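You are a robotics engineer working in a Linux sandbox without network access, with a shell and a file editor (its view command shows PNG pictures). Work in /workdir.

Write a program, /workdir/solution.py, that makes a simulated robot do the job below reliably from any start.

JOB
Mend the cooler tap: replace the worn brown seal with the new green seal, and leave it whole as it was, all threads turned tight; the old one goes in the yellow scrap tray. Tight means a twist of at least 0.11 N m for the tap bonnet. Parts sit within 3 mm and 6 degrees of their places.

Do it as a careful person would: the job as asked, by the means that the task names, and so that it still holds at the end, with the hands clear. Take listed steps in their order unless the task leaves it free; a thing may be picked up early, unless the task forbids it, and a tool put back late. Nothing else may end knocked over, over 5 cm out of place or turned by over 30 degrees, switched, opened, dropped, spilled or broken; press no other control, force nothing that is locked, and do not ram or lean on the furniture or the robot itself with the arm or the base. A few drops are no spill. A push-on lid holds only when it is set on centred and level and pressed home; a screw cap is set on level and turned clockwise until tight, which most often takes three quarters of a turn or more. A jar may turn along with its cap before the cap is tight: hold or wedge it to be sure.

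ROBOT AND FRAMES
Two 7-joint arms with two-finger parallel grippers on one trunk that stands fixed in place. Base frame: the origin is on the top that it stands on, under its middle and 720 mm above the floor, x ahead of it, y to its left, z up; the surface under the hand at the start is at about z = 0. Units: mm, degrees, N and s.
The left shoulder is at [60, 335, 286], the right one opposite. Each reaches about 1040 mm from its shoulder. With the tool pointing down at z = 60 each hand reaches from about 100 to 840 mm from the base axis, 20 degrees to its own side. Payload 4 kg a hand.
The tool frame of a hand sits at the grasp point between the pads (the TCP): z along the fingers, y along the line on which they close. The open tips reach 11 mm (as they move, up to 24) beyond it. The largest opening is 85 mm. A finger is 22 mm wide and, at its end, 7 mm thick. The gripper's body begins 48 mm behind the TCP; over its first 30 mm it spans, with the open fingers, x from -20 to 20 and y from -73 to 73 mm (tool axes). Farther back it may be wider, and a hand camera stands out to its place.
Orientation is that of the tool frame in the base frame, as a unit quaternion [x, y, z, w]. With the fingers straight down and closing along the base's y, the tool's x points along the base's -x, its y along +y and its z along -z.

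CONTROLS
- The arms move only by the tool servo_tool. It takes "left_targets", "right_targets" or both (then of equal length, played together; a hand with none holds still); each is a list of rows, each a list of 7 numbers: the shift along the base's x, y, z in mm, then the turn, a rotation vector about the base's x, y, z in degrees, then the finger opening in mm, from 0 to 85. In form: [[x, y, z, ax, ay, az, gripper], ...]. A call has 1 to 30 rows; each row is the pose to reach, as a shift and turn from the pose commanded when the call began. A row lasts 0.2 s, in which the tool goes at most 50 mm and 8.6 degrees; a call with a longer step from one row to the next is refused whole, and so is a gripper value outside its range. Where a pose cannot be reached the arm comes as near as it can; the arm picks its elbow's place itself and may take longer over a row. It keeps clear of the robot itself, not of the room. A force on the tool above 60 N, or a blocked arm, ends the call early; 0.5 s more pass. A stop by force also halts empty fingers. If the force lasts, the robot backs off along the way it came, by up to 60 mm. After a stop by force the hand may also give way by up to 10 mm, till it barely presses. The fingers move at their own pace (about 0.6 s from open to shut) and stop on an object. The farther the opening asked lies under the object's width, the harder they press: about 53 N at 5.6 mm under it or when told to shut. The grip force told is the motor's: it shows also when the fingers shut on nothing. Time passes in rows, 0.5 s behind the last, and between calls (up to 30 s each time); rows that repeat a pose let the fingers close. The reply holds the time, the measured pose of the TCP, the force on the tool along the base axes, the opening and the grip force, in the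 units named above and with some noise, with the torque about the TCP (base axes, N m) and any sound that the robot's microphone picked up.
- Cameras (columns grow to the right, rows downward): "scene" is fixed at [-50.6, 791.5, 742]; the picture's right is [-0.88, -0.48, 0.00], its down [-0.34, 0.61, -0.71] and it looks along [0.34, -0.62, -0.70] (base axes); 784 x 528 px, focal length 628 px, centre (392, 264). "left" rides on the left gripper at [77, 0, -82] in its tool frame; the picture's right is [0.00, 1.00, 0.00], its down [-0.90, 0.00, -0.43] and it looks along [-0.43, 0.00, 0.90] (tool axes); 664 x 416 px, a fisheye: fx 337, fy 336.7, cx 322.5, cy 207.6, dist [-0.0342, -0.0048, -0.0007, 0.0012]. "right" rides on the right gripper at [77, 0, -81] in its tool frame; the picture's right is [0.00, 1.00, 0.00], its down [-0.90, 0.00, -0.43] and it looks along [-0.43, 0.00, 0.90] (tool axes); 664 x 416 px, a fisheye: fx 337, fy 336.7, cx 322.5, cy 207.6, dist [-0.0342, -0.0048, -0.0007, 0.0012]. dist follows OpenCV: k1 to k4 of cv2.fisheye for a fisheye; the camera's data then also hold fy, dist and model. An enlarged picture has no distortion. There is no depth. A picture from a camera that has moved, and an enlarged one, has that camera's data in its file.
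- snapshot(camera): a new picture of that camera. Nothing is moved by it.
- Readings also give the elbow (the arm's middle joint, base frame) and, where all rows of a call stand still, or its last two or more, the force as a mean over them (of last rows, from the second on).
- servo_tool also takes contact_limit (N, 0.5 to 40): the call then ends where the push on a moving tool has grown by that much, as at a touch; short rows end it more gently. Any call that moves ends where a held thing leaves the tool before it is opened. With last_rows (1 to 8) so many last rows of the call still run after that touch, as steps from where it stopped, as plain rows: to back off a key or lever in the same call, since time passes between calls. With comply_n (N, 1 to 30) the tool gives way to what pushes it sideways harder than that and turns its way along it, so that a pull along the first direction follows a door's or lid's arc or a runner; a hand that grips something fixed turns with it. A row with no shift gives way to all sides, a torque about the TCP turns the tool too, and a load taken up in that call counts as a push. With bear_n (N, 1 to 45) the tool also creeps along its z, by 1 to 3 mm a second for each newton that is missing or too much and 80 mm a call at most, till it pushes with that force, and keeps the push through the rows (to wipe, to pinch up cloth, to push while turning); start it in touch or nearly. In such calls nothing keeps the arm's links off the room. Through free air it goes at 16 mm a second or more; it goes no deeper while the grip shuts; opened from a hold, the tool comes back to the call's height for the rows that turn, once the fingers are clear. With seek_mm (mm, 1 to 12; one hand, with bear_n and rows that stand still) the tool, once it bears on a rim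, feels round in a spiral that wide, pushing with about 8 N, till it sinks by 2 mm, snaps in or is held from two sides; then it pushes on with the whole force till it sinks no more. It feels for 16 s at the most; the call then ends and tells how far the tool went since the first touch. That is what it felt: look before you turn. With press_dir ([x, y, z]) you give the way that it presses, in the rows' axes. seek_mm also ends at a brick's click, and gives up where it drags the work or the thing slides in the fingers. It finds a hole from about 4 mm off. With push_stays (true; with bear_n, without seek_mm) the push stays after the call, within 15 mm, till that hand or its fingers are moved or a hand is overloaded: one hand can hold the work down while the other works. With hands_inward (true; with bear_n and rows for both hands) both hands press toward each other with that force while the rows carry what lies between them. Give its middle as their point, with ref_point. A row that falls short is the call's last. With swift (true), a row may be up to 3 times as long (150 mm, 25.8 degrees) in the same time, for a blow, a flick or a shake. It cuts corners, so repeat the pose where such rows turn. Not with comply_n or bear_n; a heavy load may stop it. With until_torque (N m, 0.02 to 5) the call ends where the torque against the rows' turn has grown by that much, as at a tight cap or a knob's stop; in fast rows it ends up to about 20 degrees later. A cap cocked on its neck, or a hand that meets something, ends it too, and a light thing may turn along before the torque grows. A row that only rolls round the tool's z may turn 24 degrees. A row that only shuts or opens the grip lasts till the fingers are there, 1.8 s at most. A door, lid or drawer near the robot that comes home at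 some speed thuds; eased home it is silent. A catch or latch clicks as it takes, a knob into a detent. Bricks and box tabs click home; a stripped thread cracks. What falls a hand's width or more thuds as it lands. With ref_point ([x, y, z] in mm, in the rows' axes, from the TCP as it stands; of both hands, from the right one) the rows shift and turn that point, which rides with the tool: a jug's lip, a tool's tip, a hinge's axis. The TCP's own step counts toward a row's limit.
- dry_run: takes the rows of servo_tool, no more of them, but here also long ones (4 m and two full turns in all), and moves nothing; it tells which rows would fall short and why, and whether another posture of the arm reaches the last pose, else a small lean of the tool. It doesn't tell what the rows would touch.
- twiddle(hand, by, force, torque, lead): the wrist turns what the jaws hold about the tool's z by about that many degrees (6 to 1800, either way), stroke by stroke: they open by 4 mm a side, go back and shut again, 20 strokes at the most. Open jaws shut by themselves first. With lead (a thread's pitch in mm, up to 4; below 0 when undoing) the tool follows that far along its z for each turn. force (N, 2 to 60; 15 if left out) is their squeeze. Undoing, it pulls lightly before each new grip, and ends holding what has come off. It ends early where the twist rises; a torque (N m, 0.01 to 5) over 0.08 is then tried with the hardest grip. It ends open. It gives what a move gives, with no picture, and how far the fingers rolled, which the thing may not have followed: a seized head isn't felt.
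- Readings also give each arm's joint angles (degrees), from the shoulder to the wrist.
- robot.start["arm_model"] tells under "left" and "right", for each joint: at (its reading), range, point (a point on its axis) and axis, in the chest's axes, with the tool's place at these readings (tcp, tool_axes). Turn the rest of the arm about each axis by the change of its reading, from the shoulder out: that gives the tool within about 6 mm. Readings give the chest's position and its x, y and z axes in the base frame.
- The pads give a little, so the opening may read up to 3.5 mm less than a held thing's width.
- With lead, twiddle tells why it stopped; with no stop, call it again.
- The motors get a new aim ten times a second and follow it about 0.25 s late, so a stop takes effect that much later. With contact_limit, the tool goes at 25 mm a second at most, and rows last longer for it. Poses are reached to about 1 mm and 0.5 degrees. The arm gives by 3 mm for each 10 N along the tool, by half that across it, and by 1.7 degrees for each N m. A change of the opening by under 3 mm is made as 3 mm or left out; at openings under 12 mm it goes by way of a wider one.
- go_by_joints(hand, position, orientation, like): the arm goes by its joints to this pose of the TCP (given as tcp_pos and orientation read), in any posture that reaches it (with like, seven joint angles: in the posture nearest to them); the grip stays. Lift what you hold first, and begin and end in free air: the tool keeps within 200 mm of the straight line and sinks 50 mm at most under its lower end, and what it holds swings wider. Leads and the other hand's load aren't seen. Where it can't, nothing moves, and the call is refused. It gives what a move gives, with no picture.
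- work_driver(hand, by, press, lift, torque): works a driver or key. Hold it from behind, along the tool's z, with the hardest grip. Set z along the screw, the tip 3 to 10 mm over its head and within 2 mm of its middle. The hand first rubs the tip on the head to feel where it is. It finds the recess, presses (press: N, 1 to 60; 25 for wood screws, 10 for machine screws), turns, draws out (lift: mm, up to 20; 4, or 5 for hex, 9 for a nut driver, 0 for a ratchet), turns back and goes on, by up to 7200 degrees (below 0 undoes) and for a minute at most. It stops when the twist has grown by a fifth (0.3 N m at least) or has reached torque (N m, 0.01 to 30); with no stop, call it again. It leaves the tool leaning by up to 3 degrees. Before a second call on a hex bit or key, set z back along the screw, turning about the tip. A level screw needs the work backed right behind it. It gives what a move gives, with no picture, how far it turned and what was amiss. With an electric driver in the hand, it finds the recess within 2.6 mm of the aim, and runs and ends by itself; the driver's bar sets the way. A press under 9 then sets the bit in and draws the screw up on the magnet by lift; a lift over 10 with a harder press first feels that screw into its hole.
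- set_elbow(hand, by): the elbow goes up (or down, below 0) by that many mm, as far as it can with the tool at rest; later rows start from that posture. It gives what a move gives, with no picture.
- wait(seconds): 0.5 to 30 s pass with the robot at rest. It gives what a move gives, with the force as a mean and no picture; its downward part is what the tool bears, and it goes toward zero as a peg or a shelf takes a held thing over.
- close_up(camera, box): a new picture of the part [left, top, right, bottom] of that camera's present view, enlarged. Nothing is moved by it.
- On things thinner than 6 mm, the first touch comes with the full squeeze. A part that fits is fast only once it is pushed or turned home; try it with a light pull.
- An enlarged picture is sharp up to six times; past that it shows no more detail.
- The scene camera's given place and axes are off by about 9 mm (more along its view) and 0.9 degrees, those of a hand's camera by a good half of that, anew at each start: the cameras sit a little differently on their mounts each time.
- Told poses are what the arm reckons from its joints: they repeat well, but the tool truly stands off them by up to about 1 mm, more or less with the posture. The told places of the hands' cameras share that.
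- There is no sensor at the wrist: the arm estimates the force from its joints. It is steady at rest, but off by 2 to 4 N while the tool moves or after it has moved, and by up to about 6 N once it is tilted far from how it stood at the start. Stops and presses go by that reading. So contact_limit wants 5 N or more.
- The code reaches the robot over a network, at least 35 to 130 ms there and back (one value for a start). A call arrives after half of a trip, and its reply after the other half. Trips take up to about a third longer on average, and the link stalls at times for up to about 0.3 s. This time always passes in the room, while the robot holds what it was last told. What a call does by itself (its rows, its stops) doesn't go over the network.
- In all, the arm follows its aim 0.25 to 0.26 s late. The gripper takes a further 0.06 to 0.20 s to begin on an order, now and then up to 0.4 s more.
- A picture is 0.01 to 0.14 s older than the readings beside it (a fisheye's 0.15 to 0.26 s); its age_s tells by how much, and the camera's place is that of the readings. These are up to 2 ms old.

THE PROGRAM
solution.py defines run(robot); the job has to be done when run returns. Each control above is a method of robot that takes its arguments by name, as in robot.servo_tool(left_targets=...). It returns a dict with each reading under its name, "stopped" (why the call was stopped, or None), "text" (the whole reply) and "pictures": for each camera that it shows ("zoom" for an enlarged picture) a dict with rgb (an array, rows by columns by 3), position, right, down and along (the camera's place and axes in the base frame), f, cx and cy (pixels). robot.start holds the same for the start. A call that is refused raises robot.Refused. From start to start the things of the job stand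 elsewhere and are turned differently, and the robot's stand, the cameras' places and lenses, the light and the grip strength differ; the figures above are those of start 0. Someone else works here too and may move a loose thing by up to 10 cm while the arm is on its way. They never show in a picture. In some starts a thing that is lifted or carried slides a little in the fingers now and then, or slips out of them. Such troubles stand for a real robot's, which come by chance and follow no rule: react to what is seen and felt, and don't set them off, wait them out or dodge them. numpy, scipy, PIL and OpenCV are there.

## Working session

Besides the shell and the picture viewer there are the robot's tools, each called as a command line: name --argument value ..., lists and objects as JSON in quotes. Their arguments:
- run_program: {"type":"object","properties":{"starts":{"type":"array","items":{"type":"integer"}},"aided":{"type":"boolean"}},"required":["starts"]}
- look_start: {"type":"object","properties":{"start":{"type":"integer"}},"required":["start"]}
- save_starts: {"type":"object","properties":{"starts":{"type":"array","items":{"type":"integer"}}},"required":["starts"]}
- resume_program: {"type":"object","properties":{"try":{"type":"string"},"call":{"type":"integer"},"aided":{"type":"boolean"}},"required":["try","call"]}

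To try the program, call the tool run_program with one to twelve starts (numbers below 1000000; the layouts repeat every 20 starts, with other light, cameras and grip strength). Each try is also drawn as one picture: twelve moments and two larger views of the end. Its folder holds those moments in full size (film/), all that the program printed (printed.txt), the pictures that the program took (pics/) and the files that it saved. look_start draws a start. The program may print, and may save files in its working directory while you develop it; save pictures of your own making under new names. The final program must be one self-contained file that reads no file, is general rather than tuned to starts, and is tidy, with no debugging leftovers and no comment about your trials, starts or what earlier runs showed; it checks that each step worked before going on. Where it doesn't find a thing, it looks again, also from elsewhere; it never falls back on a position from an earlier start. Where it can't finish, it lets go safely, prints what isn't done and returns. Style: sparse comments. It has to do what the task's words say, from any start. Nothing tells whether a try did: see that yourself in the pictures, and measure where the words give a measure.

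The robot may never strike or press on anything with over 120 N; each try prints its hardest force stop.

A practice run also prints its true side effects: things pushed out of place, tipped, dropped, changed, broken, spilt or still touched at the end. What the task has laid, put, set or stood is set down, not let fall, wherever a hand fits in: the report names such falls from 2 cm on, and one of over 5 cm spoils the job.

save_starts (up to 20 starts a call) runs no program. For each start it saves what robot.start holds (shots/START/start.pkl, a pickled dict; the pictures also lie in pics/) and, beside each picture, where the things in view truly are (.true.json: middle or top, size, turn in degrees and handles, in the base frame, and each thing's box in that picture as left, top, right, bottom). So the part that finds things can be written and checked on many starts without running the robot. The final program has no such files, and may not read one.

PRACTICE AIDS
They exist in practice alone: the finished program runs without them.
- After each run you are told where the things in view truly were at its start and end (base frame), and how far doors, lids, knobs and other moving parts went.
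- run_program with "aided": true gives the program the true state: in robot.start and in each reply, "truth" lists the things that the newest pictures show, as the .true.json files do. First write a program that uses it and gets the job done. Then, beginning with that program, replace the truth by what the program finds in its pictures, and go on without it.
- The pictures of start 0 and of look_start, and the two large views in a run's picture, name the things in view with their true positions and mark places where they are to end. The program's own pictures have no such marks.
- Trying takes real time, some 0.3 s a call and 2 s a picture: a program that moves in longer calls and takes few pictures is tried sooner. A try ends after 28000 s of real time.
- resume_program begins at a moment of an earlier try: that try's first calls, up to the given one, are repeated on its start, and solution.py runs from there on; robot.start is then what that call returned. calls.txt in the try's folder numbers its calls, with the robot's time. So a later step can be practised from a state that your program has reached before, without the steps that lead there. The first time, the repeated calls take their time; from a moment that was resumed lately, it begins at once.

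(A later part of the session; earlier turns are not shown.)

```bash
cd /workdir && cat src/50_arm.py
```

```text
# ---------------------------------------------------------------- arms

UPPER_ARM, FOREARM, WRIST, SHOULDER_Z = 420.0, 314.0, 309.5, 286.0
READY_OUT, READY_Z = 420.0, 430.0
HOVER_Z, NEARBY = 150.0, 45.0
HALF_PARKED, PARKED = (4, 50, 85), (2, 25, 45)


class Pose:
    """A tool pose: the camera is opposite the yaw, and a tilt leans the wrist toward the yaw."""

    def __init__(self, p, yaw, tilt=0.0):
        self.p, self.yaw, self.tilt = np.array(p, float), yaw, tilt
        (c, s, _), (ct, st, _) = direction(yaw), direction(tilt)
        self.R = np.array([[-ct * c, -s, -st * c], [-ct * s, c, -st * s], [st, 0, -ct]])

    def to(self, p):
        return Pose(p, self.yaw, self.tilt)

    def at(self, z):
        return self.to(at_height(self.p, z))

    def raised(self, by):
        return self.to(self.p + by * UP)

    def backed(self, by):
        return self.to(self.p - by * self.R[:, 2])

    def hover(self):
        """Where the way to this pose leaves the free air."""
        return self.backed(NEARBY).at(max(self.backed(NEARBY).p[2], HOVER_Z))

    def near(self, other, distance, angle):
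        return length(self.p - other.p) < distance and abs(wrap(self.yaw - other.yaw)) + abs(self.tilt - other.tilt) < angle


class Arm:
    def __init__(self, robot, name):
        self.robot, self.name, self.reading = robot, name, robot.start
        self.model = robot.start["arm_model"][name]
        self.chest = np.array(robot.start["chest position"], float)
        self.base = at_height(self.chest + self.model["point"][0], 0)
        self.opening = 85.0
        self.mount, self.grey = None, None
        self.home_bearing = self.bearing(self.pose.p)
        self.parked = False

    def read(self, key):
        return np.array(self.reading[f"{self.name}_{key}"], float)

    @property
    def R(self):
        return Rotation.from_quat(self.read("orientation")).as_matrix()

    @property
    def pose(self):
        R = self.R
        yaw = heading(R[:, 1]) - 90
        return Pose(self.read("tcp_pos"), yaw, np.degrees(np.arctan2(-R[:, 2] @ direction(yaw), -R[2, 2])))

    def bearing(self, point):
        return heading(point - self.base)

    def roll(self, pose):
        """The tool's yaw counted from the middle of the last joint's range."""
        return wrap(pose.yaw - self.bearing(pose.p) + 180)

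    def rolling(self, poses):
        """A small cost for how far the hand has to roll to each pose."""
        return np.abs(np.array([self.roll(pose) for pose in poses]) - self.roll(self.pose)) / 10

    def rolled(self, p, roll, tilt=0.0):
        return Pose(p, self.bearing(p) - 180 + roll, tilt)

    @staticmethod
    def fold(out, up):
        """Shoulder and elbow angles that put the wrist so far out from the shoulder and above it."""
        span = np.hypot(out, up)
        shoulder = np.arccos(np.clip((UPPER_ARM ** 2 + span ** 2 - FOREARM ** 2) / (2 * UPPER_ARM * span), -1, 1))
        elbow = np.arccos(np.clip((span ** 2 - UPPER_ARM ** 2 - FOREARM ** 2) / (2 * UPPER_ARM * FOREARM), -1, 1))
        return np.degrees([np.arctan2(out, up) - shoulder, elbow])

    def posture(self, p, R):
        """For tool poses with the elbow up: how awkward they are (infinite out of reach) and points on the forearm."""
        along, across = R[..., 2], R[..., 1]
        wrist = p - WRIST * along
        reach = wrist - at_height(self.base, SHOULDER_Z)
        span = length(reach)
        lean, bend = self.fold(length(reach[:, :2]), reach[:, 2])
        slope = np.radians(lean + bend)[:, None]
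        forearm = np.sin(slope) * unit(reach * [1, 1, 0]) + np.cos(slope) * UP
        flex, hinge = angle_between(forearm, along), np.cross(along, forearm)
        hinge *= np.sign((hinge * np.cross(reach, UP)).sum(1, keepdims=True) + 1e-9)
        roll = np.maximum(angle_between(hinge, across), abs(wrap(heading(across) + 90 - self.bearing(p))))
        excess = np.maximum([(span - 660) / 4, 2 * (8 - lean), (roll - 100) / 2, flex - 100], 0).sum(0)
        reached = (262 < span) & (span < 729) & (flex < 112) & (roll < 152) & (lean > -25) & (reach[:, 0] > -60)
        strain = np.where(reached, excess + roll / 20 + angle_between(along, -UP) / 2, np.inf)
        return strain, wrist[:, None] - np.array([[80.0], [160.0], [240.0]]) * forearm[:, None]

    def call(self, control, **arguments):
        self.reading = getattr(self.robot, control)(**arguments)
        return self.reading

    def play(self, rows, **options):
        """Run rows of shift and turn; True if a touch or twist that was asked for ended them."""
        targets = [[*map(float, row), float(self.opening)] for row in rows]
        reply = self.call("servo_tool", **{f"{self.name}_targets": targets}, **options)
        stopped = reply["stopped"]
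        if stopped and "left the tool" in stopped:
            raise Dropped("a part slipped out of the fingers")
        if stopped and ("asked" in stopped or "seek_mm" in options):
            return True
        if stopped or "out of reach" in reply["text"]:
            raise Trouble(f"the {self.name} arm was stopped: {stopped or 'out of reach'}")
        return False

    def between(self, poses, step, swing):
        """The poses on the way through the given ones, so many mm and degrees apart at most."""
        way = []
        for a, b in zip(poses, poses[1:]):
            first, last = np.r_[a.p, self.roll(a), a.tilt], np.r_[b.p, self.roll(b), b.tilt]
            near = max(min(apart(a.p, self.base), apart(b.p, self.base), apart((a.p + b.p) / 2, self.base)), 100)
            angle = np.hypot(abs(last[3] - first[3]) + np.degrees(apart(a.p, b.p) / near), b.tilt - a.tilt)
            count = int(max(length(b.p - a.p) / step, angle / swing)) + 1
            way += [self.rolled(v[:3], v[3], v[4]) for v in np.linspace(first, last, count + 1)[1:]] + [b]
        return way

    def rows(self, poses):
        start, R, rows, last = self.read("tcp_pos"), self.R, [], np.zeros(3)
        for pose in poses:
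            vector = Rotation.from_matrix(pose.R @ R.T).as_rotvec(degrees=True)
            last = min((vector + 360 * k * unit(vector) for k in (-1, 0, 1)), key=lambda v: length(v - last))
            rows.append(np.r_[pose.p - start, last])
        return rows

    def can(self, *poses):
        way = self.between([self.pose, *poses], 250, 50)
        targets = [[*map(float, row), float(self.opening)] for row in self.rows(way[:30])]
        return not self.robot.dry_run(**{f"{self.name}_targets": targets}).get(f"{self.name} hand would fall short")

    def go(self, *poses, step=38.0, **options):
        way = self.between([self.pose, *poses], step, 7.0)
        way.append(way[-1])
        for part in np.array_split(way, (len(way) + 29) // 30):
            if self.play(self.rows(part), **options):
                return True
        return False

    def settle(self, pose):
        """Take out what the arm stands off the pose."""
        for _ in range(3):
            if apart(self.pose.p, pose.p) < 0.25:
                break
            self.go(pose)

    def nudge(self, rise, roll=0.0, step=2.0, swing=8.0, **options):
        """Shift and roll about the upright from the pose commanded last; for moves in contact."""
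        count = min(int(max(abs(rise) / step, abs(roll) / swing) - 1e-6) + 1, 30)
        return self.play([(0, 0, rise * k / count, 0, 0, roll * k / count) for k in range(1, count + 1)], **options)

    def grip(self, opening):
        self.opening = opening
        self.nudge(0)
        return float(self.read("grip_width"))

    def take_posture(self, bearing, lean, bend, flex, roll):
        """Go by the joints to a posture with the elbow up and in the plane of the arm."""
        axes = np.array(self.model["axis"], float)
        side = np.sign(axes[0, 2])
        joints = [side * bearing, lean, 0, bend, 0, flex, side * roll]
        R, p = np.array(self.model["tool_axes"], float).T, np.array(self.model["tcp"], float)
        for joint, at, point, axis in list(zip(joints, self.model["at"], self.model["point"], axes))[::-1]:
            step = turn(unit(axis) * (joint - at))
            R, p = step @ R, step @ (p - point) + point
        self.call("go_by_joints", hand=self.name, position=(p + self.chest).tolist(),
                  orientation=Rotation.from_matrix(R).as_quat().tolist(), like=[float(j) for j in joints])
        if self.reading["stopped"]:
            raise Trouble(f"the {self.name} arm was stopped: {self.reading['stopped']}")

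    def rise(self):
        """Draw the hand up and in from wherever it hangs."""
        p = self.pose.p
        shift = self.base + min(apart(p, self.base), READY_OUT) * direction(self.bearing(p)) + READY_Z * UP - p
        count = int(length(shift) / 35) + 1
        self.play([np.r_[shift * k / count, 0, 0, 0] for k in range(1, count + 1)])

    def ready(self):
        lean, bend = self.fold(READY_OUT, READY_Z + WRIST - SHOULDER_Z)
        if self.parked:
            self.take_posture(self.home_bearing, *HALF_PARKED, 0)
        self.take_posture(self.home_bearing, lean, bend, 180 - lean - bend, 0)
        self.parked = False

    def park(self):
        """Stand the arm upright over its own foot."""
        for posture in (HALF_PARKED, PARKED):
            self.take_posture(self.home_bearing, *posture, 0)
        self.parked = True

    def raise_elbow(self):
        if abs(self.read("joint angles")[2]) > 35:
            self.call("set_elbow", hand=self.name, by=100)

    def view(self, picture):
        hand = Body(hand_shape(float(self.read("grip_width"))), self.read("tcp_pos"), self.R)
        return View(picture, np.zeros(6) if self.mount is None else self.mount, self.grey, hand)

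    def snapshot(self):
        return self.view(self.robot.snapshot(camera=self.name)["pictures"][self.name])

    def close_up(self, wide, point, radius):
        """An enlarged picture round a point of the present wide view."""
        middle = wide.project(point)
        half = np.clip(wide.focal[0] * radius / length(point - wide.p), 30, 200)
        middle = np.clip(middle, half, wide.size - half)
        box = [int(v) for v in (*(middle - half), *(middle + half))]
        return self.view(self.robot.close_up(camera=self.name, box=box)["pictures"]["zoom"])
```

```bash
cd /workdir && cat src/60_room.py
```

```text
# ---------------------------------------------------------------- parts and the room

YAWS = range(0, 360, 15)
TIP_BEYOND, TIP_CLEAR = 7.0, 1.5
ROUND, ALONG_X, ALONG_Y, ALONG_Z = None, 0, 1, 2


class Part:
    """A loose part of the tap; a hold is a point, the axis that the pads close along and the width there.

    The first hold is the one that it goes onto the tap with.
    """

    def __init__(self, name, shape, colour, seat, middle, holds):
        self.name, self.shape, self.colour, self.seat = name, shape, colour, seat
        self.middle, self.holds = np.array(middle, float), holds
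        point, _, self.width = holds[0]
        self.grip, self.opening = point[2] + finger_tip(self.width) - TIP_BEYOND, self.width + 23
        self.body, self.on_tap, self.last_seen, self.home = None, False, None, None
        self.failed = []

    def attitudes(self):
        """The ways it can rest on a level top."""
        yaws = [turn(a * UP) for a in range(0, 360, 10)]
        if self.shape is PADDLE:
            rests = [np.eye(3), turn([180, 0, 0]) @ turn([0, -10, 0]), turn([90, 0, 0]), turn([-90, 0, 0])]
            return [yaw @ rest for rest in rests for yaw in yaws]
        lying = [yaw @ turn([0, 90, 0]) for yaw in yaws]
        if self.shape is SEAL:
            return [np.eye(3)] + lying + [yaw @ turn([0, 101, 0]) for yaw in yaws]
        return [np.eye(3)] + (lying[:18] if self.shape is SPRING else lying + [turn([180, 0, 0])])

    def resting(self, R, point, floor):
        body = Body(self.shape, at_height(point - R @ self.middle, 0), R)
        body.p[2] = floor - body.bottom
        return body

    def spin(self, before, after):
        """How far it has turned about the upright, as far as that shows."""
        if not before.lying and self.shape is not PADDLE:
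            return 0.0
        angle = heading(after.R[:, 2 * before.lying]) - heading(before.R[:, 2 * before.lying])
        return wrap(2 * angle) / 2 if self.shape is SPRING else wrap(angle)

    def poses(self, body, hold, tilts, skews=(0,)):
        """Tool poses that put the pads on the hold."""
        point, axis, width = hold
        closing = np.cross(UP, body.R[:, 2]) if axis is ROUND else body.R[:, axis]
        yaws = [heading(closing) + side + skew for side in (90, -90) for skew in skews if abs(closing[2]) < 0.3]
        return [Pose(body.world(point), yaw, tilt).backed(finger_tip(width) - TIP_BEYOND)
                for yaw in (YAWS if axis is ROUND and not body.lying else yaws) for tilt in tilts]

    def plain_grips(self, body, tilts):
        return [Grip(self, body, pose, hold[2], cost=15 * rank).cleared()
                for rank, hold in enumerate(self.holds[:1] if body.upright else self.holds[1:])
                for pose in self.poses(body, hold, tilts)]

    def tight_grips(self, body, tilts):
        """Grips for where there is little room: barely opened, skewed, off the middle or shallow."""
        grips = []
        for hold, slide, rise in itertools.product(self.holds, (0, -7, 7), (0, 4)):
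            for pose in self.poses(body, hold, tilts, (0, -18, 18)):
                grip = Grip(self, body, pose.to(pose.p + slide * direction(pose.yaw)), hold[2]).cleared()
                grips.append(Grip(self, body, grip.pose.raised(rise), hold[2], cost=2 * abs(slide) + 5 * rise, tight=True))
        return grips

    def righting_grips(self, body, tilts):
        """Grips that set it down a quarter turn nearer to upright."""
        ends = [body, Body(self.shape, body.world(2 * self.middle), body.R @ turn([180, 0, 0]))]
        hold, grips = self.holds[1], []
        for end, pose in itertools.product(ends[:1 + (self.shape is SPRING)], self.poses(body, hold, tilts)):
            axis = end.R[:, 2] @ pose.R
            tilt = np.degrees(np.arctan2(axis[0], -axis[2])) if body.lying else pose.tilt - 90 * np.sign(pose.tilt)
            if abs(tilt) < 85:
                grips.append(Grip(self, end, pose, hold[2], tilt).cleared())
        return grips


class Grip:
    """A part as it lies in the fingers: the pose that takes it and the tool's tilt that sets it down."""

    def __init__(self, part, body, pose, width, tilt=None, cost=0.0, tight=False):
        self.part, self.width, self.cost, self.tight = part, width, cost, tight
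        self.opening = min(width + (11 if tight else 23), 85)
        self.tilt = pose.tilt if tilt is None else tilt
        self.pose, self.R, self.offset = pose, pose.R.T @ body.R, (body.p - pose.p) @ pose.R

    def body(self, pose):
        return Body(self.part.shape, pose.p + pose.R @ self.offset, pose.R @ self.R)

    def cleared(self):
        """Shift the grip till the finger tips miss the table, both in taking the part and in setting it down."""
        for pose in (Pose(np.zeros(3), 0, self.tilt), self.pose):
            corner = pose.p[2] + pose.R[2, 2] * finger_tip(self.width) - 11 * abs(pose.R[2, 0])
            shift = pose.R[2] * max(self.body(pose).bottom + TIP_CLEAR - corner, 0)
            self.pose, self.offset = self.pose.to(self.pose.p + self.pose.R @ shift), self.offset - shift
        return self

    def placing(self, point, yaw):
        """The tool pose that rests the part on the point."""
        pose = Pose(np.zeros(3), yaw, self.tilt)
        body = self.body(pose)
        middle = body.p if body.upright else body.world(self.part.shape.hull).mean(0)
        return pose.to(point - at_height(middle, body.bottom))

    def balls(self):
        points = self.part.shape.hull @ self.R.T + self.offset
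        return np.c_[points, np.full(len(points), 6.0)]


class Room:
    """What stands where, and how the hands get about in it."""

    def __init__(self, arms, parts):
        self.arms, self.parts = arms, parts
        self.stand, self.tray, self.leaflet, self.fences = None, None, [], []
        self.cells = grid(np.arange(-100, 1000, 5), np.arange(-900, 900, 5), [0])[:, :, 0]
        self.bare = np.zeros(self.cells.shape[:2], bool)
        self.taken = []
        self.random = np.random.default_rng(0)

    def note_bare(self, view, error=np.zeros(3)):
        points = self.cells + error
        self.bare |= (view.sample(view.mask("table"), points) > 0.9) & view.shows(points)

    def fence(self):
        """Keep the hands from the bins at the bench's sides, and from the wall behind the leaflet."""
        front = self.stand.R[:, 0]
        back = min(self.leaflet[1].world(SHEET_PROP.hull) @ front) if self.leaflet else self.stand.p @ front - 350
        self.fences = [Body(BINS, self.stand.p, self.stand.R), Body(WALL, back * front, self.stand.R)]

    def things(self, skip=()):
        bodies = [self.stand, self.tray, *(part.body for part in self.parts)]
        return [body for body in bodies if body is not None and body not in skip]

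    def furniture(self, arm):
        bodies = [Body(MAST, at_height(arm.chest, 0), margin=8), *self.leaflet, *self.fences]
        bodies += [Body(COLUMN, other.base, margin=8) for other in self.arms]
        return bodies + [Body(UPRIGHT_ARM, other.base, margin=8) for other in self.arms if other is not arm]

    def floor(self, point):
        """The height of the top under the point: the table, the tap's plate or the tray's bottom."""
        plates = [body for body in (self.stand, self.tray) if body is not None]
        return 4.0 if any(body.shape.distance(body.local(at_height(point, 2))) < 0 for body in plates) else 0.0

    def cost(self, arm, poses, opening, skip=(), grip=None, leaving=False, tight=False):
        """How awkward or narrow each pose is; infinite where it is out of reach or hits something.

        When leaving, the hand stands at the first pose and may stay as near to a thing as it is there.
        A tight pose may use up the things' margins.
        """
        p, R = np.reshape([pose.p for pose in poses], (-1, 3)), np.reshape([pose.R for pose in poses], (-1, 3, 3))
        costs, forearm = arm.posture(p, R)
        if leaving:
            costs[length(p - p[0]) < 20] = 0
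        good = np.flatnonzero(np.isfinite(costs))
        if len(good):
            balls = hand_balls(opening) if grip is None else np.vstack([hand_balls(opening), grip.balls()])
            points = np.concatenate([p[good, None] + balls[:, :3] @ R[good].transpose(0, 2, 1), forearm[good]], 1)
            radii = np.r_[balls[:, 3], [50] * 3]
            gaps = [(body.distance(points) - radii).min(1) + tight * body.margin
                    for body in self.things(skip) + self.furniture(arm)]
            gaps.append((points[..., 2] - radii).min(1))
            for gap in gaps:
                least = min(0, gap[0] - 0.5) if leaving else 0
                costs[good] += np.where(gap < least, np.inf, np.maximum(25 - gap, 0))
            if leaving:
                costs[good] += np.maximum(85 - gaps[-1], 0)
        return costs

    def access(self, arm, poses, opening, skip=(), tight=False):
        """The cost of coming down to each pose."""
        costs = self.cost(arm, poses, opening, skip, tight=tight)
        for back in (20, NEARBY, None):
            good = np.flatnonzero(np.isfinite(costs))
            earlier = [poses[i].backed(back) if back else poses[i].hover() for i in good]
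            costs[good] = np.maximum(costs[good], self.cost(arm, earlier, opening, skip, tight=tight and bool(back)))
        return costs

    def waypoints(self, arm, start, goal):
        """Poses that a way from the start to the goal may pass."""
        poses = [Pose(at_height(a.p, z), b.yaw, b.tilt) for a in (start, goal) for b in (start, goal)
                 for z in (150, 190, 250, 340)]
        ends = np.array([[*pose.p, arm.roll(pose), pose.tilt] for pose in (start, goal)])
        low, high = ends.min(0) - [220, 220, 0, 30, 0], ends.max(0) + [220, 220, 0, 30, 0]
        low[2], high[2] = 130, max(high[2], 260)
        return poses + [arm.rolled(v[:3], v[3], v[4]) for v in self.random.uniform(low, high, (300, 5))]

    def routes(self, arm, goal, grip):
        """Free ways to the goal, each leg checked only when a shortest way would use it."""
        start, width = arm.pose, arm.opening if grip is None else grip.width
        poses = [start, goal] + self.waypoints(arm, start, goal)
        costs = self.cost(arm, poses, width, grip=grip, leaving=True)
        if not np.isfinite(costs[1]):
            return
        poses, costs = list(itertools.compress(poses, np.isfinite(costs))), costs[np.isfinite(costs)]
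        places = np.array([[*pose.p, arm.roll(pose), 2 * pose.tilt] for pose in poses])
        lengths = length(places[:, None] - places) + 40
        weights = lengths * (1 + (costs[:, None] + costs) / 120)
        checked = set()
        for _ in range(400):
            totals, previous = dijkstra(weights, indices=0, return_predecessors=True)
            if not np.isfinite(totals[1]):
                return
            way = [1]
            while way[0]:
                way.insert(0, previous[way[0]])
            legs = [leg for leg in zip(way, way[1:]) if leg not in checked]
            for i, j in legs:
                along = self.cost(arm, [start] + arm.between([poses[i], poses[j]], 15, 8), width, grip=grip, leaving=True)
                weights[i, j] = weights[j, i] = lengths[i, j] * (1 + (along[1:].mean() + along[1:].max()) / 120)
                checked.add((i, j))
            if not legs:
                yield [poses[i] for i in way[1:]]
                weights[max(zip(way, way[1:]), key=lambda leg: lengths[leg])] = np.inf

    def travel(self, arm, goal, then=(), grip=None):
        """Take the hand to the goal through free air; False if there is no way, or none on from there."""
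        if goal.near(arm.pose, 1, 1):
            return True
        for route in itertools.islice(self.routes(arm, goal, grip), 3):
            arm.raise_elbow()
            if arm.can(*route, *then):
                arm.go(*route)
                arm.raise_elbow()
                return True
        return False

    def spots(self, worker, skip=(), near=None):
        """Free places on the table with their costs; the best are roomy, near and easy for the working arm."""
        bare = cv2.morphologyEx(self.bare.astype(np.uint8), cv2.MORPH_CLOSE, np.ones((2, 2)))
        room = 5 * cv2.distanceTransform(bare, cv2.DIST_L2, 5)[::4, ::4].ravel()
        points = self.cells[::4, ::4].reshape(-1, 3)
        costs = apart(points, self.stand.p if near is None else near) / 6
        costs += np.maximum(80 - room, 0) / 3 + 60 * (room < 45) + np.where(apart(points, self.stand.p) > 450, np.inf, 0)
        for body in self.things(skip):
            gap = body.distance(points + 3 * UP)
            costs += np.where(gap < 45, np.inf, np.maximum(90 - gap, 0))
        for body in self.furniture(worker):
            gap = body.distance(points + 40 * UP)
            costs += np.where(gap < 50, np.inf, np.maximum(150 - gap, 0) / 3)
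        for point in self.taken:
            costs[apart(points, point) < 60] = np.inf
        points, costs = points[np.isfinite(costs)], costs[np.isfinite(costs)]
        poses = [worker.rolled(point + 30 * UP, roll) for roll in (-90, -45, 0, 45, 90) for point in points]
        costs += np.minimum(np.sort(self.access(worker, poses, 62, skip).reshape(5, -1), 0)[:2], 200).sum(0)
        spots = []
        for cost, point in cheapest(list(zip(costs, points)), costs):
            if len(spots) < 50 and all(apart(point, spot) > 35 for _, spot in spots):
                spots.append((cost, point))
        return spots
```

```bash
cd /workdir && sed -n 1,420p src/70_job.py
```

```text
# ---------------------------------------------------------------- the job

PITCH, THREAD = 3.0, 9.0
TIGHT, TWIST_DOUBT = 0.11, 0.15
TILTS = (0, 15, -15, 30, -30, 45, 55)
RIGHTING_TILTS = (-20, -28, -36, -44, 46, 54, 62, 70)
SURE = 0.3


class Job:
    def __init__(self, robot):
        self.robot = robot
        self.arms = [Arm(robot, "left"), Arm(robot, "right")]
        self.paddle = Part("paddle", PADDLE, "blue", 87, (20.7, 0, 7), [
            ((0, 0, 10), ALONG_Y, 20), ((20.7, 0, 7), ALONG_X, 61), ((36, 0, 5.5), ALONG_Y, 29), ((0, 0, 10), ALONG_Z, 19)])
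        self.bonnet = Part("bonnet", BONNET, "white", 52.3, (0, 0, 17), [
            ((0, 0, 15), ROUND, 38.5), ((0, 0, 17), ROUND, 38.5), ((0, 0, 17), ALONG_Z, 34)])
        self.spring = Part("spring", SPRING, "steel", 58, (0, 0, 12), [
            ((0, 0, 17.5), ROUND, 14.5), ((0, 0, 12), ROUND, 14.5), ((0, 0, 12), ALONG_Z, 23.5)])
        self.old_seal, self.new_seal = (Part(name, SEAL, colour, 40, (0, 0, 10), [
            ((0, 0, 37.5), ROUND, 6), ((0, 0, 10), ROUND, 20.5), ((0, 0, 30), ALONG_Z, 60.5)])
            for name, colour in (("worn seal", "brown"), ("new seal", "green")))
        self.parts = [self.paddle, self.bonnet, self.spring, self.old_seal, self.new_seal]
        self.room = Room(self.arms, self.parts)
        self.arm = self.worker = self.held = None
        self.scene_error = np.zeros(3)
        self.tap_yaw = None

    # ------------------------------------------------------------ finding things

    def scene(self):
        return View(self.robot.snapshot(camera="scene")["pictures"]["scene"])

    def survey(self):
        """Find the tap, the leaflet, the tray and the new seal, and get the better arm ready."""
        views = [View(self.robot.start["pictures"]["scene"])]
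        for arm in self.arms:
            arm.rise()
        views += [self.scene()]
        taps = spot_colour(views, "blue", 97, (500, 4000), (110, 150))
        if not taps:
            views += [arm.snapshot() for arm in self.arms]
            taps = spot_colour(views, "blue", 97, (500, 4000), (110, 150))
        if not taps:
            raise GiveUp("the tap is not to be seen")
        rough = at_height(taps[0], 0)
        self.room.leaflet = find_leaflet(views, rough)
        self.room.stand = Body(Shape(drums=[(80, 0, 110)]), rough)
        for view in views:
            self.room.note_bare(view)
        self.worker = min(self.arms, key=lambda arm: self.unease(arm, rough))
        self.guess_loose(views)
        self.use(self.worker)
        self.find_tap(rough, views)

    def unease(self, arm, tap):
        """How ill an arm suits the tap: too near, too far, or standing back by the leaflet."""
        distance = apart(arm.base, tap)
        behind = max([(tap - arm.base) @ body.R[:, 0] for body in self.room.leaflet[1:]] + [0])
        return max(distance - 480, 2.2 * (400 - distance)) + behind / 3

    def guess_loose(self, views, error=np.zeros(3)):
        for point in spot_colour(views, "yellow", 15, (2500, 20000), (95, 120))[:1]:
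            self.room.tray = Body(Shape(drums=[(70, 0, 25)]), at_height(point - error, 0))
        for point in spot_colour(views, "green", 10, (120, 1200), (30, 50))[:1]:
            self.new_seal.body = Body(SEAL, at_height(point - error, 0), margin=10)

    def use(self, arm):
        """Make this arm the one that works, with the other stood out of its way."""
        if arm is not self.arm:
            if self.arm is not None:
                self.withdraw()
            for other in self.arms:
                if other is not arm and not other.parked:
                    other.park()
            arm.ready()
            self.arm = arm
        if arm.mount is None:
            self.calibrate(arm)

    def withdraw(self):
        arm = self.arm
        if not self.room.travel(arm, arm.rolled(arm.base + READY_OUT * direction(arm.home_bearing) + READY_Z * UP, 0)):
            arm.rise()

    def calibrate(self, arm):
        """Measure how the hand's camera sits on its mount, over bare table."""
        tried = 0
        for _, spot in self.room.spots(arm):
            out = direction(arm.bearing(spot))
            side = np.cross(UP, out)
            stations = ((40 * side, 200, 0), (-40 * side, 200, 0), (-30 * out, 200, 50), (0 * out, 150, 90),
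                        (0 * out, 150, -90), (20 * out, 190, -45))
            poses = [arm.rolled(spot + shift + z * UP, roll) for shift, z, roll in stations]
            if not np.isfinite(self.room.cost(arm, poses, 85)).all():
                continue
            arm.opening, views = 85, []
            for pose in poses:
                if self.room.travel(arm, pose):
                    self.still()
                    views.append(arm.snapshot())
            if len(views) > 3:
                arm.grey = np.median([view.grey for view in views], 0)
                arm.mount = calibrate(views, spot)
            if arm.mount is not None:
                for view in views:
                    self.room.note_bare(view)
                return
            tried += 1
            if tried == 3:
                break
        raise GiveUp(f"the {arm.name} hand's camera could not be measured")

    def still(self):
        self.arm.nudge(0)

    def look_over(self, point, heights=(200, 150, 260, 340)):
        """Bring the hand's camera over a point and take a wide picture; None if it cannot get there."""
        arm = self.arm
        for tilt, z in itertools.product((0, 25, -25, 45), heights):
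            poses = [Pose(at_height(point, 20), yaw, tilt).backed(z - 20) for yaw in YAWS]
            costs = self.room.cost(arm, poses, arm.opening, grip=self.held) + arm.rolling(poses)
            if any(self.room.travel(arm, pose, grip=self.held) for pose in cheapest(poses, costs)[:2]):
                self.still()
                return arm.snapshot()
        return None

    def find_tap(self, rough, views):
        for heights in ((210, 250), (300, 340), (170,)):
            wide = self.look_over(rough, heights)
            for blob in sorted(wide.blobs("blue", 97, 300, 4000) if wide else [], key=lambda b: apart(b, rough))[:2]:
                guesses = [Body(HEAD, at_height(blob - 22 * direction(a), 0), turn(a * UP)) for a in range(0, 360, 6)]
                head, score = fit([self.arm.close_up(wide, blob, 70)], guesses, 14, spins=[UP])
                if score > SURE and apart(blob, rough) < 90:
                    self.adopt_tap(head, rough, views)
                    self.room.note_bare(wide)
                    return
        raise GiveUp("the tap could not be made out from close by")

    def adopt_tap(self, head, rough, views):
        """Correct all that the scene camera showed by its error at the tap."""
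        self.scene_error = at_height(rough - head.world([22, 0, 0]), 0)
        self.set_tap(head.p, head.R)
        for body in self.room.leaflet:
            body.p -= self.scene_error
        self.room.fence()
        self.guess_loose(views, self.scene_error)
        self.room.bare[:] = False
        for view in views:
            self.room.note_bare(view, self.scene_error)
        for part in self.parts[:4]:
            part.on_tap, part.body = True, self.seated(part)

    def set_tap(self, p, R):
        self.room.stand = Body(STAND, at_height(p, 0), R)
        for part in self.parts:
            if part.on_tap:
                part.body = Body(part.shape, at_height(p, part.body.p[2]), R)

    def seated(self, part, above=0.0):
        home = part.home or self.room.stand
        return Body(part.shape, at_height(home.p, part.seat + above), home.R)

    def tap_bodies(self, but=None):
        return [self.room.stand] + [part.body for part in self.parts if part.on_tap and part is not but]

    def recognise(self, part, wide, point, reach):
        """The part's resting pose near the point, or None."""
        floor = self.room.floor(point)
        view = self.arm.close_up(wide, at_height(point, floor + 18), 50 + reach)
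        guesses = [part.resting(R, point, floor) for R in part.attitudes()]
        body, score = fit([view], guesses, reach, spins=[UP], others=self.tap_bodies(part))
        inner = body.world(part.middle + grid(*[np.arange(-6, 7, 2)] * 3).reshape(1, -1, 3))
        coloured = view.sample(view.mask(part.colour), inner)[view.shows(inner)].sum() / inner.shape[1]
        solid = self.room.stand.distance(body.world(part.shape.hull)).min() > -7
        return body if score > SURE and coloured > 0.25 and solid else None

    def candidates(self, part, view, error=np.zeros(3)):
        """Places in a picture where the part may be, the nearest to where it was last seen first."""
        points = [point - error for point in view.blobs(part.colour, 12, 100, 4000)]
        others = [other.body for other in self.parts if other is not part and other.body and not other.on_tap]
        points = [point for point in points if all(body.distance(point) > 0 for body in others)
                  and not any(body.hides(point, view.p) for body in self.room.leaflet)]
        return sorted((point for point in points if length(point) < 1100), key=lambda p: apart(p, part.last_seen))

    def search(self, part):
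        """Find a part that is not where it was."""
        if part.body is not None:
            part.last_seen = part.body.p
        elif part.last_seen is None:
            part.last_seen = self.room.stand.p
        part.body, part.on_tap = None, False
        if apart(part.last_seen, self.room.stand.p) < 40 and self.fell_on_tap(part):
            return
        near = part.last_seen
        hints = self.candidates(part, self.scene(), self.scene_error)[:3]
        rings = [near + r * direction(a) for r in (170, 340) for a in range(0, 360, 60)]
        for point in [near, *hints, *rings]:
            wide = self.look_over(point, (220, 280))
            for place in [p for p in self.candidates(part, wide) if apart(p, point) < 220][:8] if wide else []:
                part.body = self.recognise(part, wide, place, 12)
                if part.body is not None:
                    return
        raise GiveUp(f"the {part.name} is not to be found")

    def over_tap(self, part):
        """Bring the open hand over the tap, turned as it takes this part; gives the gripping pose."""
        self.use(self.worker)
        pose = self.tap_pose(part)
        if not self.room.travel(self.arm, pose.at(HOVER_Z), grip=self.held):
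            raise Trouble("no way to the tap")
        self.arm.settle(pose.at(HOVER_Z))
        return pose

    def tap_pose(self, part):
        stand = self.room.stand
        point = stand.p + (part.seat + part.grip) * UP
        if part is not self.paddle and self.tap_yaw is not None:
            return Pose(point, self.tap_yaw)
        poses = [Pose(point, yaw) for yaw in (heading(stand.R[:, 0]) + np.array([0, 180]) if part is self.paddle else YAWS)]
        poses = cheapest(poses, self.room.access(self.worker, poses, part.opening, self.tap_bodies()))
        if not poses:
            raise GiveUp(f"the hand cannot reach the {part.name} on the tap")
        if part is not self.paddle:
            self.tap_yaw = poses[0].yaw
        return poses[0]

    def tap_picture(self, z=85):
        self.still()
        return self.arm.close_up(self.arm.snapshot(), self.room.stand.p + z * UP, 55)

    def measure_axis(self, shape, z, others=(), spins=()):
        """Correct the tap's place from a close picture of a shape on its axis."""
        stand = self.room.stand
        body, score = fit([self.tap_picture()], [Body(shape, stand.p + z * UP, stand.R)], 3, spins=spins, others=others)
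        if score > SURE:
            self.set_tap(body.p, body.R)
        return score > SURE

    def on_axis(self, part):
        """The part as it sits on the tap's axis now, or None if it is not there."""
        view, guess = self.tap_picture(), self.seated(part)
        spins = [UP] if part is self.paddle else []
        guesses = [Body(STEM if part.shape is SEAL else part.shape, guess.p + z * UP, turn(a * UP) @ guess.R)
                   for a in (range(0, 360, 6) if spins else [0]) for z in range(-3, 30, 6)]
        others = [body for body in self.tap_bodies(part) if body.shape is STAND or body.top > part.seat + 20]
        body, score = fit([view], guesses, 3, [UP, self.arm.R[:, 1]], spins, others)
        if part.shape is SEAL:
            cup = body.world(grid(np.arange(-7, 8), np.arange(-7, 8), [18]).reshape(1, -1, 3))
            if view.sample(view.mask(part.colour), cup).mean() < 0.15:
                return None
        return Body(part.shape, body.p, body.R) if score > SURE and apart(body.p, guess.p) < 4 else None

    def fell_on_tap(self, part):
        self.arm.opening = part.opening
        self.over_tap(part)
        part.body = self.on_axis(part)
        part.on_tap = part.body is not None
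        return part.on_tap

    def find_tray(self):
        """Measure where the tray stands now; gives the picture that shows it."""
        near = self.room.stand.p if self.room.tray is None else self.room.tray.p
        for place in itertools.chain([near], self.tray_hints(near)):
            wide = self.look_over(place, (190, 250))
            for blob in sorted(wide.blobs("yellow", 15, 1500, 25000) if wide else [], key=lambda b: apart(b, place))[:2]:
                guesses = [Body(TRAY, at_height(blob, 0), turn(a * UP)) for a in range(0, 180, 4)]
                body, score = fit([wide], guesses, 40, spins=[UP])
                if score > 0.7 * SURE and apart(body.p, place) < 70:
                    self.room.tray = body
                    return wide
        raise GiveUp("the scrap tray is not to be found")

    def tray_hints(self, near):
        yield from spot_colour([self.arm.snapshot()], "yellow", 15, (1500, 25000), (95, 120))
        yield from (p - self.scene_error for p in spot_colour([self.scene()], "yellow", 15, (1500, 25000), (95, 120)))
        yield from (near + 220 * direction(a) for a in range(0, 360, 60))

    # ------------------------------------------------------------ handling

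    def plans(self, arms, grips, spots=()):
        """Costs, arms and grips that can take a part and then set it on one of the spots, the best first."""
        plans, known = [], {}
        for arm, opening in itertools.product(arms, sorted({grip.opening for grip in grips})):
            alike = [grip for grip in grips if grip.opening == opening]
            part, poses = alike[0].part, [grip.pose for grip in alike]
            reach = self.room.access(arm, poses, opening, [part.body], tight=alike[0].tight)
            for cost, grip in cheapest(list(zip(reach + arm.rolling(poses) / 2, alike)), reach):
                kind = arm, opening, round(grip.tilt)
                if kind not in known:
                    known[kind] = min((option[0] for option in self.placings(arm, grip, spots)), default=np.inf) if spots else 0
                failures = sum(grip.pose.near(pose, 25, 25) for pose in part.failed)
                plans.append((cost + grip.cost + known[kind] + 60 * (arm is not self.arm) + 60 * failures, arm, grip))
        return cheapest(plans, [plan[0] for plan in plans])

    def placings(self, arm, grip, spots):
        """Costs, spots and poses for setting a gripped part down, the best first."""
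        options = [(cost, spot, grip.placing(spot, yaw)) for cost, spot in spots for yaw in YAWS]
        poses = [pose for _, _, pose in options]
        costs = self.room.access(arm, poses, grip.opening, [grip.part.body]) + arm.rolling(poses) + [o[0] for o in options]
        return cheapest([(cost, *option[1:]) for cost, option in zip(costs, options)], costs)

    def foresee(self, grip, options, spots):
        """Order the ways to set a part down by how well it can then be taken on toward the tap, too."""
        part, upright = grip.part, grip.body(options[0][2]).upright
        options, sources = options[:60 if upright else 600], {}
        for index, (_, _, pose) in enumerate(options):
            body = grip.body(pose)
            later = part.plain_grips(body, [0]) if upright else part.righting_grips(body, RIGHTING_TILTS)
            sources.update(dict.fromkeys(later, index))
        onward = np.full(len(options), 1000.0)
        for cost, _, later in self.plans([self.worker] if upright else self.arms, list(sources), () if upright else spots):
            onward[sources[later]] = min(onward[sources[later]], cost)
        return cheapest(options, onward + [option[0] for option in options])

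    def close_on(self, grip):
        """Go down round the part and grip it."""
        arm, part = self.arm, grip.part
        if arm.go(grip.pose, step=5, contact_limit=10) and length(arm.pose.p - grip.pose.p) > 4:
            raise Trouble(f"the fingers met something beside the {part.name}")
        width = arm.grip(0)
        if width < 3 or abs(width - grip.width) > (9 if grip.tight else 3.5):
            arm.grip(grip.opening)
            raise Trouble(f"the fingers missed the {part.name}")

    def hold(self, grip, pose):
        """Note that the fingers have taken the part, at this pose."""
        part = grip.part
        self.held = Grip(part, grip.body(grip.pose), pose, float(self.arm.read("grip_width")),
                         grip.tilt + pose.tilt - grip.pose.tilt, tight=grip.tight)
        part.body, part.on_tap = None, False

    def holding(self):
        return self.arm.read("grip_width") > 2.5

    def check_held(self):
        if not self.holding():
            raise Dropped(f"the {self.held.part.name} is not in the fingers")

    def pick(self, arms, grips, spots=()):
        """Take a part from the table; False if none of the grips will do."""
        for _, arm, grip in self.plans(arms, grips, spots)[:6]:
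            self.use(arm)
            arm.opening = grip.opening
            if self.room.travel(arm, grip.pose.hover(), then=[grip.pose.backed(NEARBY), grip.pose]):
                break
        else:
            return False
        part = grip.part
        part.failed.append(grip.pose)
        self.sight(grip, 15)
        if arm.go(grip.pose.hover(), grip.pose.backed(NEARBY), step=5, contact_limit=15):
            raise Trouble(f"the hand met something over the {part.name}")
        self.sight(grip, 5)
        arm.settle(grip.pose.backed(NEARBY))
        self.close_on(grip)
        self.hold(grip, arm.pose)
        arm.go(grip.pose.raised(10), grip.pose.raised(10).backed(NEARBY), grip.pose.hover(), step=25)
        self.check_held()
        part.failed.pop()
        return True

    def sight(self, grip, reach):
        """Look at the part again and aim the grip anew."""
        part, before = grip.part, grip.part.body
        part.last_seen = before.world(part.middle)
        self.still()
        part.body = body = self.recognise(part, self.arm.snapshot(), part.last_seen, reach)
        if body is None or abs(body.R[2, 2] - before.R[2, 2]) > 0.4 or abs(part.spin(before, body)) > 25:
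            raise Trouble(f"the {part.name} is not as it was")
        spin, old = part.spin(before, body), grip.pose
        grip.pose = Pose(body.world(part.middle) + turn(spin * UP) @ (old.p - part.last_seen), old.yaw + spin, old.tilt)
        if not grip.pose.near(old, 2, 3) \
                and self.room.access(self.arm, [grip.pose], grip.opening, [body], tight=grip.tight)[0] == np.inf:
            raise Trouble(f"the {part.name} needs another grip")

    def lower(self, pose, beyond):
        """Go down to the pose, or a little beyond, until a touch; gives how far above it that came."""
        arm = self.arm
        arm.go(pose.raised(-beyond), step=2.5, contact_limit=7)
        return arm.pose.p[2] - pose.p[2]

    def let_go(self, body, on_tap=False):
        grip = self.held
        self.check_held()
        self.held = None
        grip.part.body, grip.part.on_tap = body, on_tap
        self.arm.grip(grip.opening)

    def set_down(self, spots, check=True):
        """Rest the held part on one of the spots; False if none can be reached."""
        arm, grip = self.arm, self.held
        options = self.placings(arm, grip, spots)
        for _, spot, pose in (self.foresee(grip, options, spots) if check and options else options)[:12]:
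            if self.room.travel(arm, pose.hover(), then=[pose], grip=grip):
                break
        else:
            return False
        self.room.taken.append(spot)
        if check and not self.is_bare(spot):
            raise Trouble(f"the place for the {grip.part.name} is not free")
        arm.go(pose.raised(18))
        if not -11 < self.lower(pose, 12) < 12:
            raise Trouble(f"the {grip.part.name} does not meet the table where it should")
        self.let_go(grip.body(pose))
        arm.go(arm.pose.backed(NEARBY), pose.hover(), step=25)
        self.room.taken.pop()
        return True

    def is_bare(self, spot):
        self.still()
        view = self.arm.snapshot()
        disc = grid(np.arange(-45, 46, 3), np.arange(-45, 46, 3), [0])[:, :, 0] + spot
        seen = view.shows(disc) & (apart(disc, spot) < 45) & ~self.held.body(self.arm.pose).hides(disc, view.p, -5)
        return (view.sample(view.mask("table"), disc)[seen] < 0.5).sum() < 30

    def put_aside(self, near=None):
        grip, spots = self.held, self.room.spots(self.worker, near=near)
        if not self.set_down(spots):
            grip.tilt = grip.pose.tilt
```

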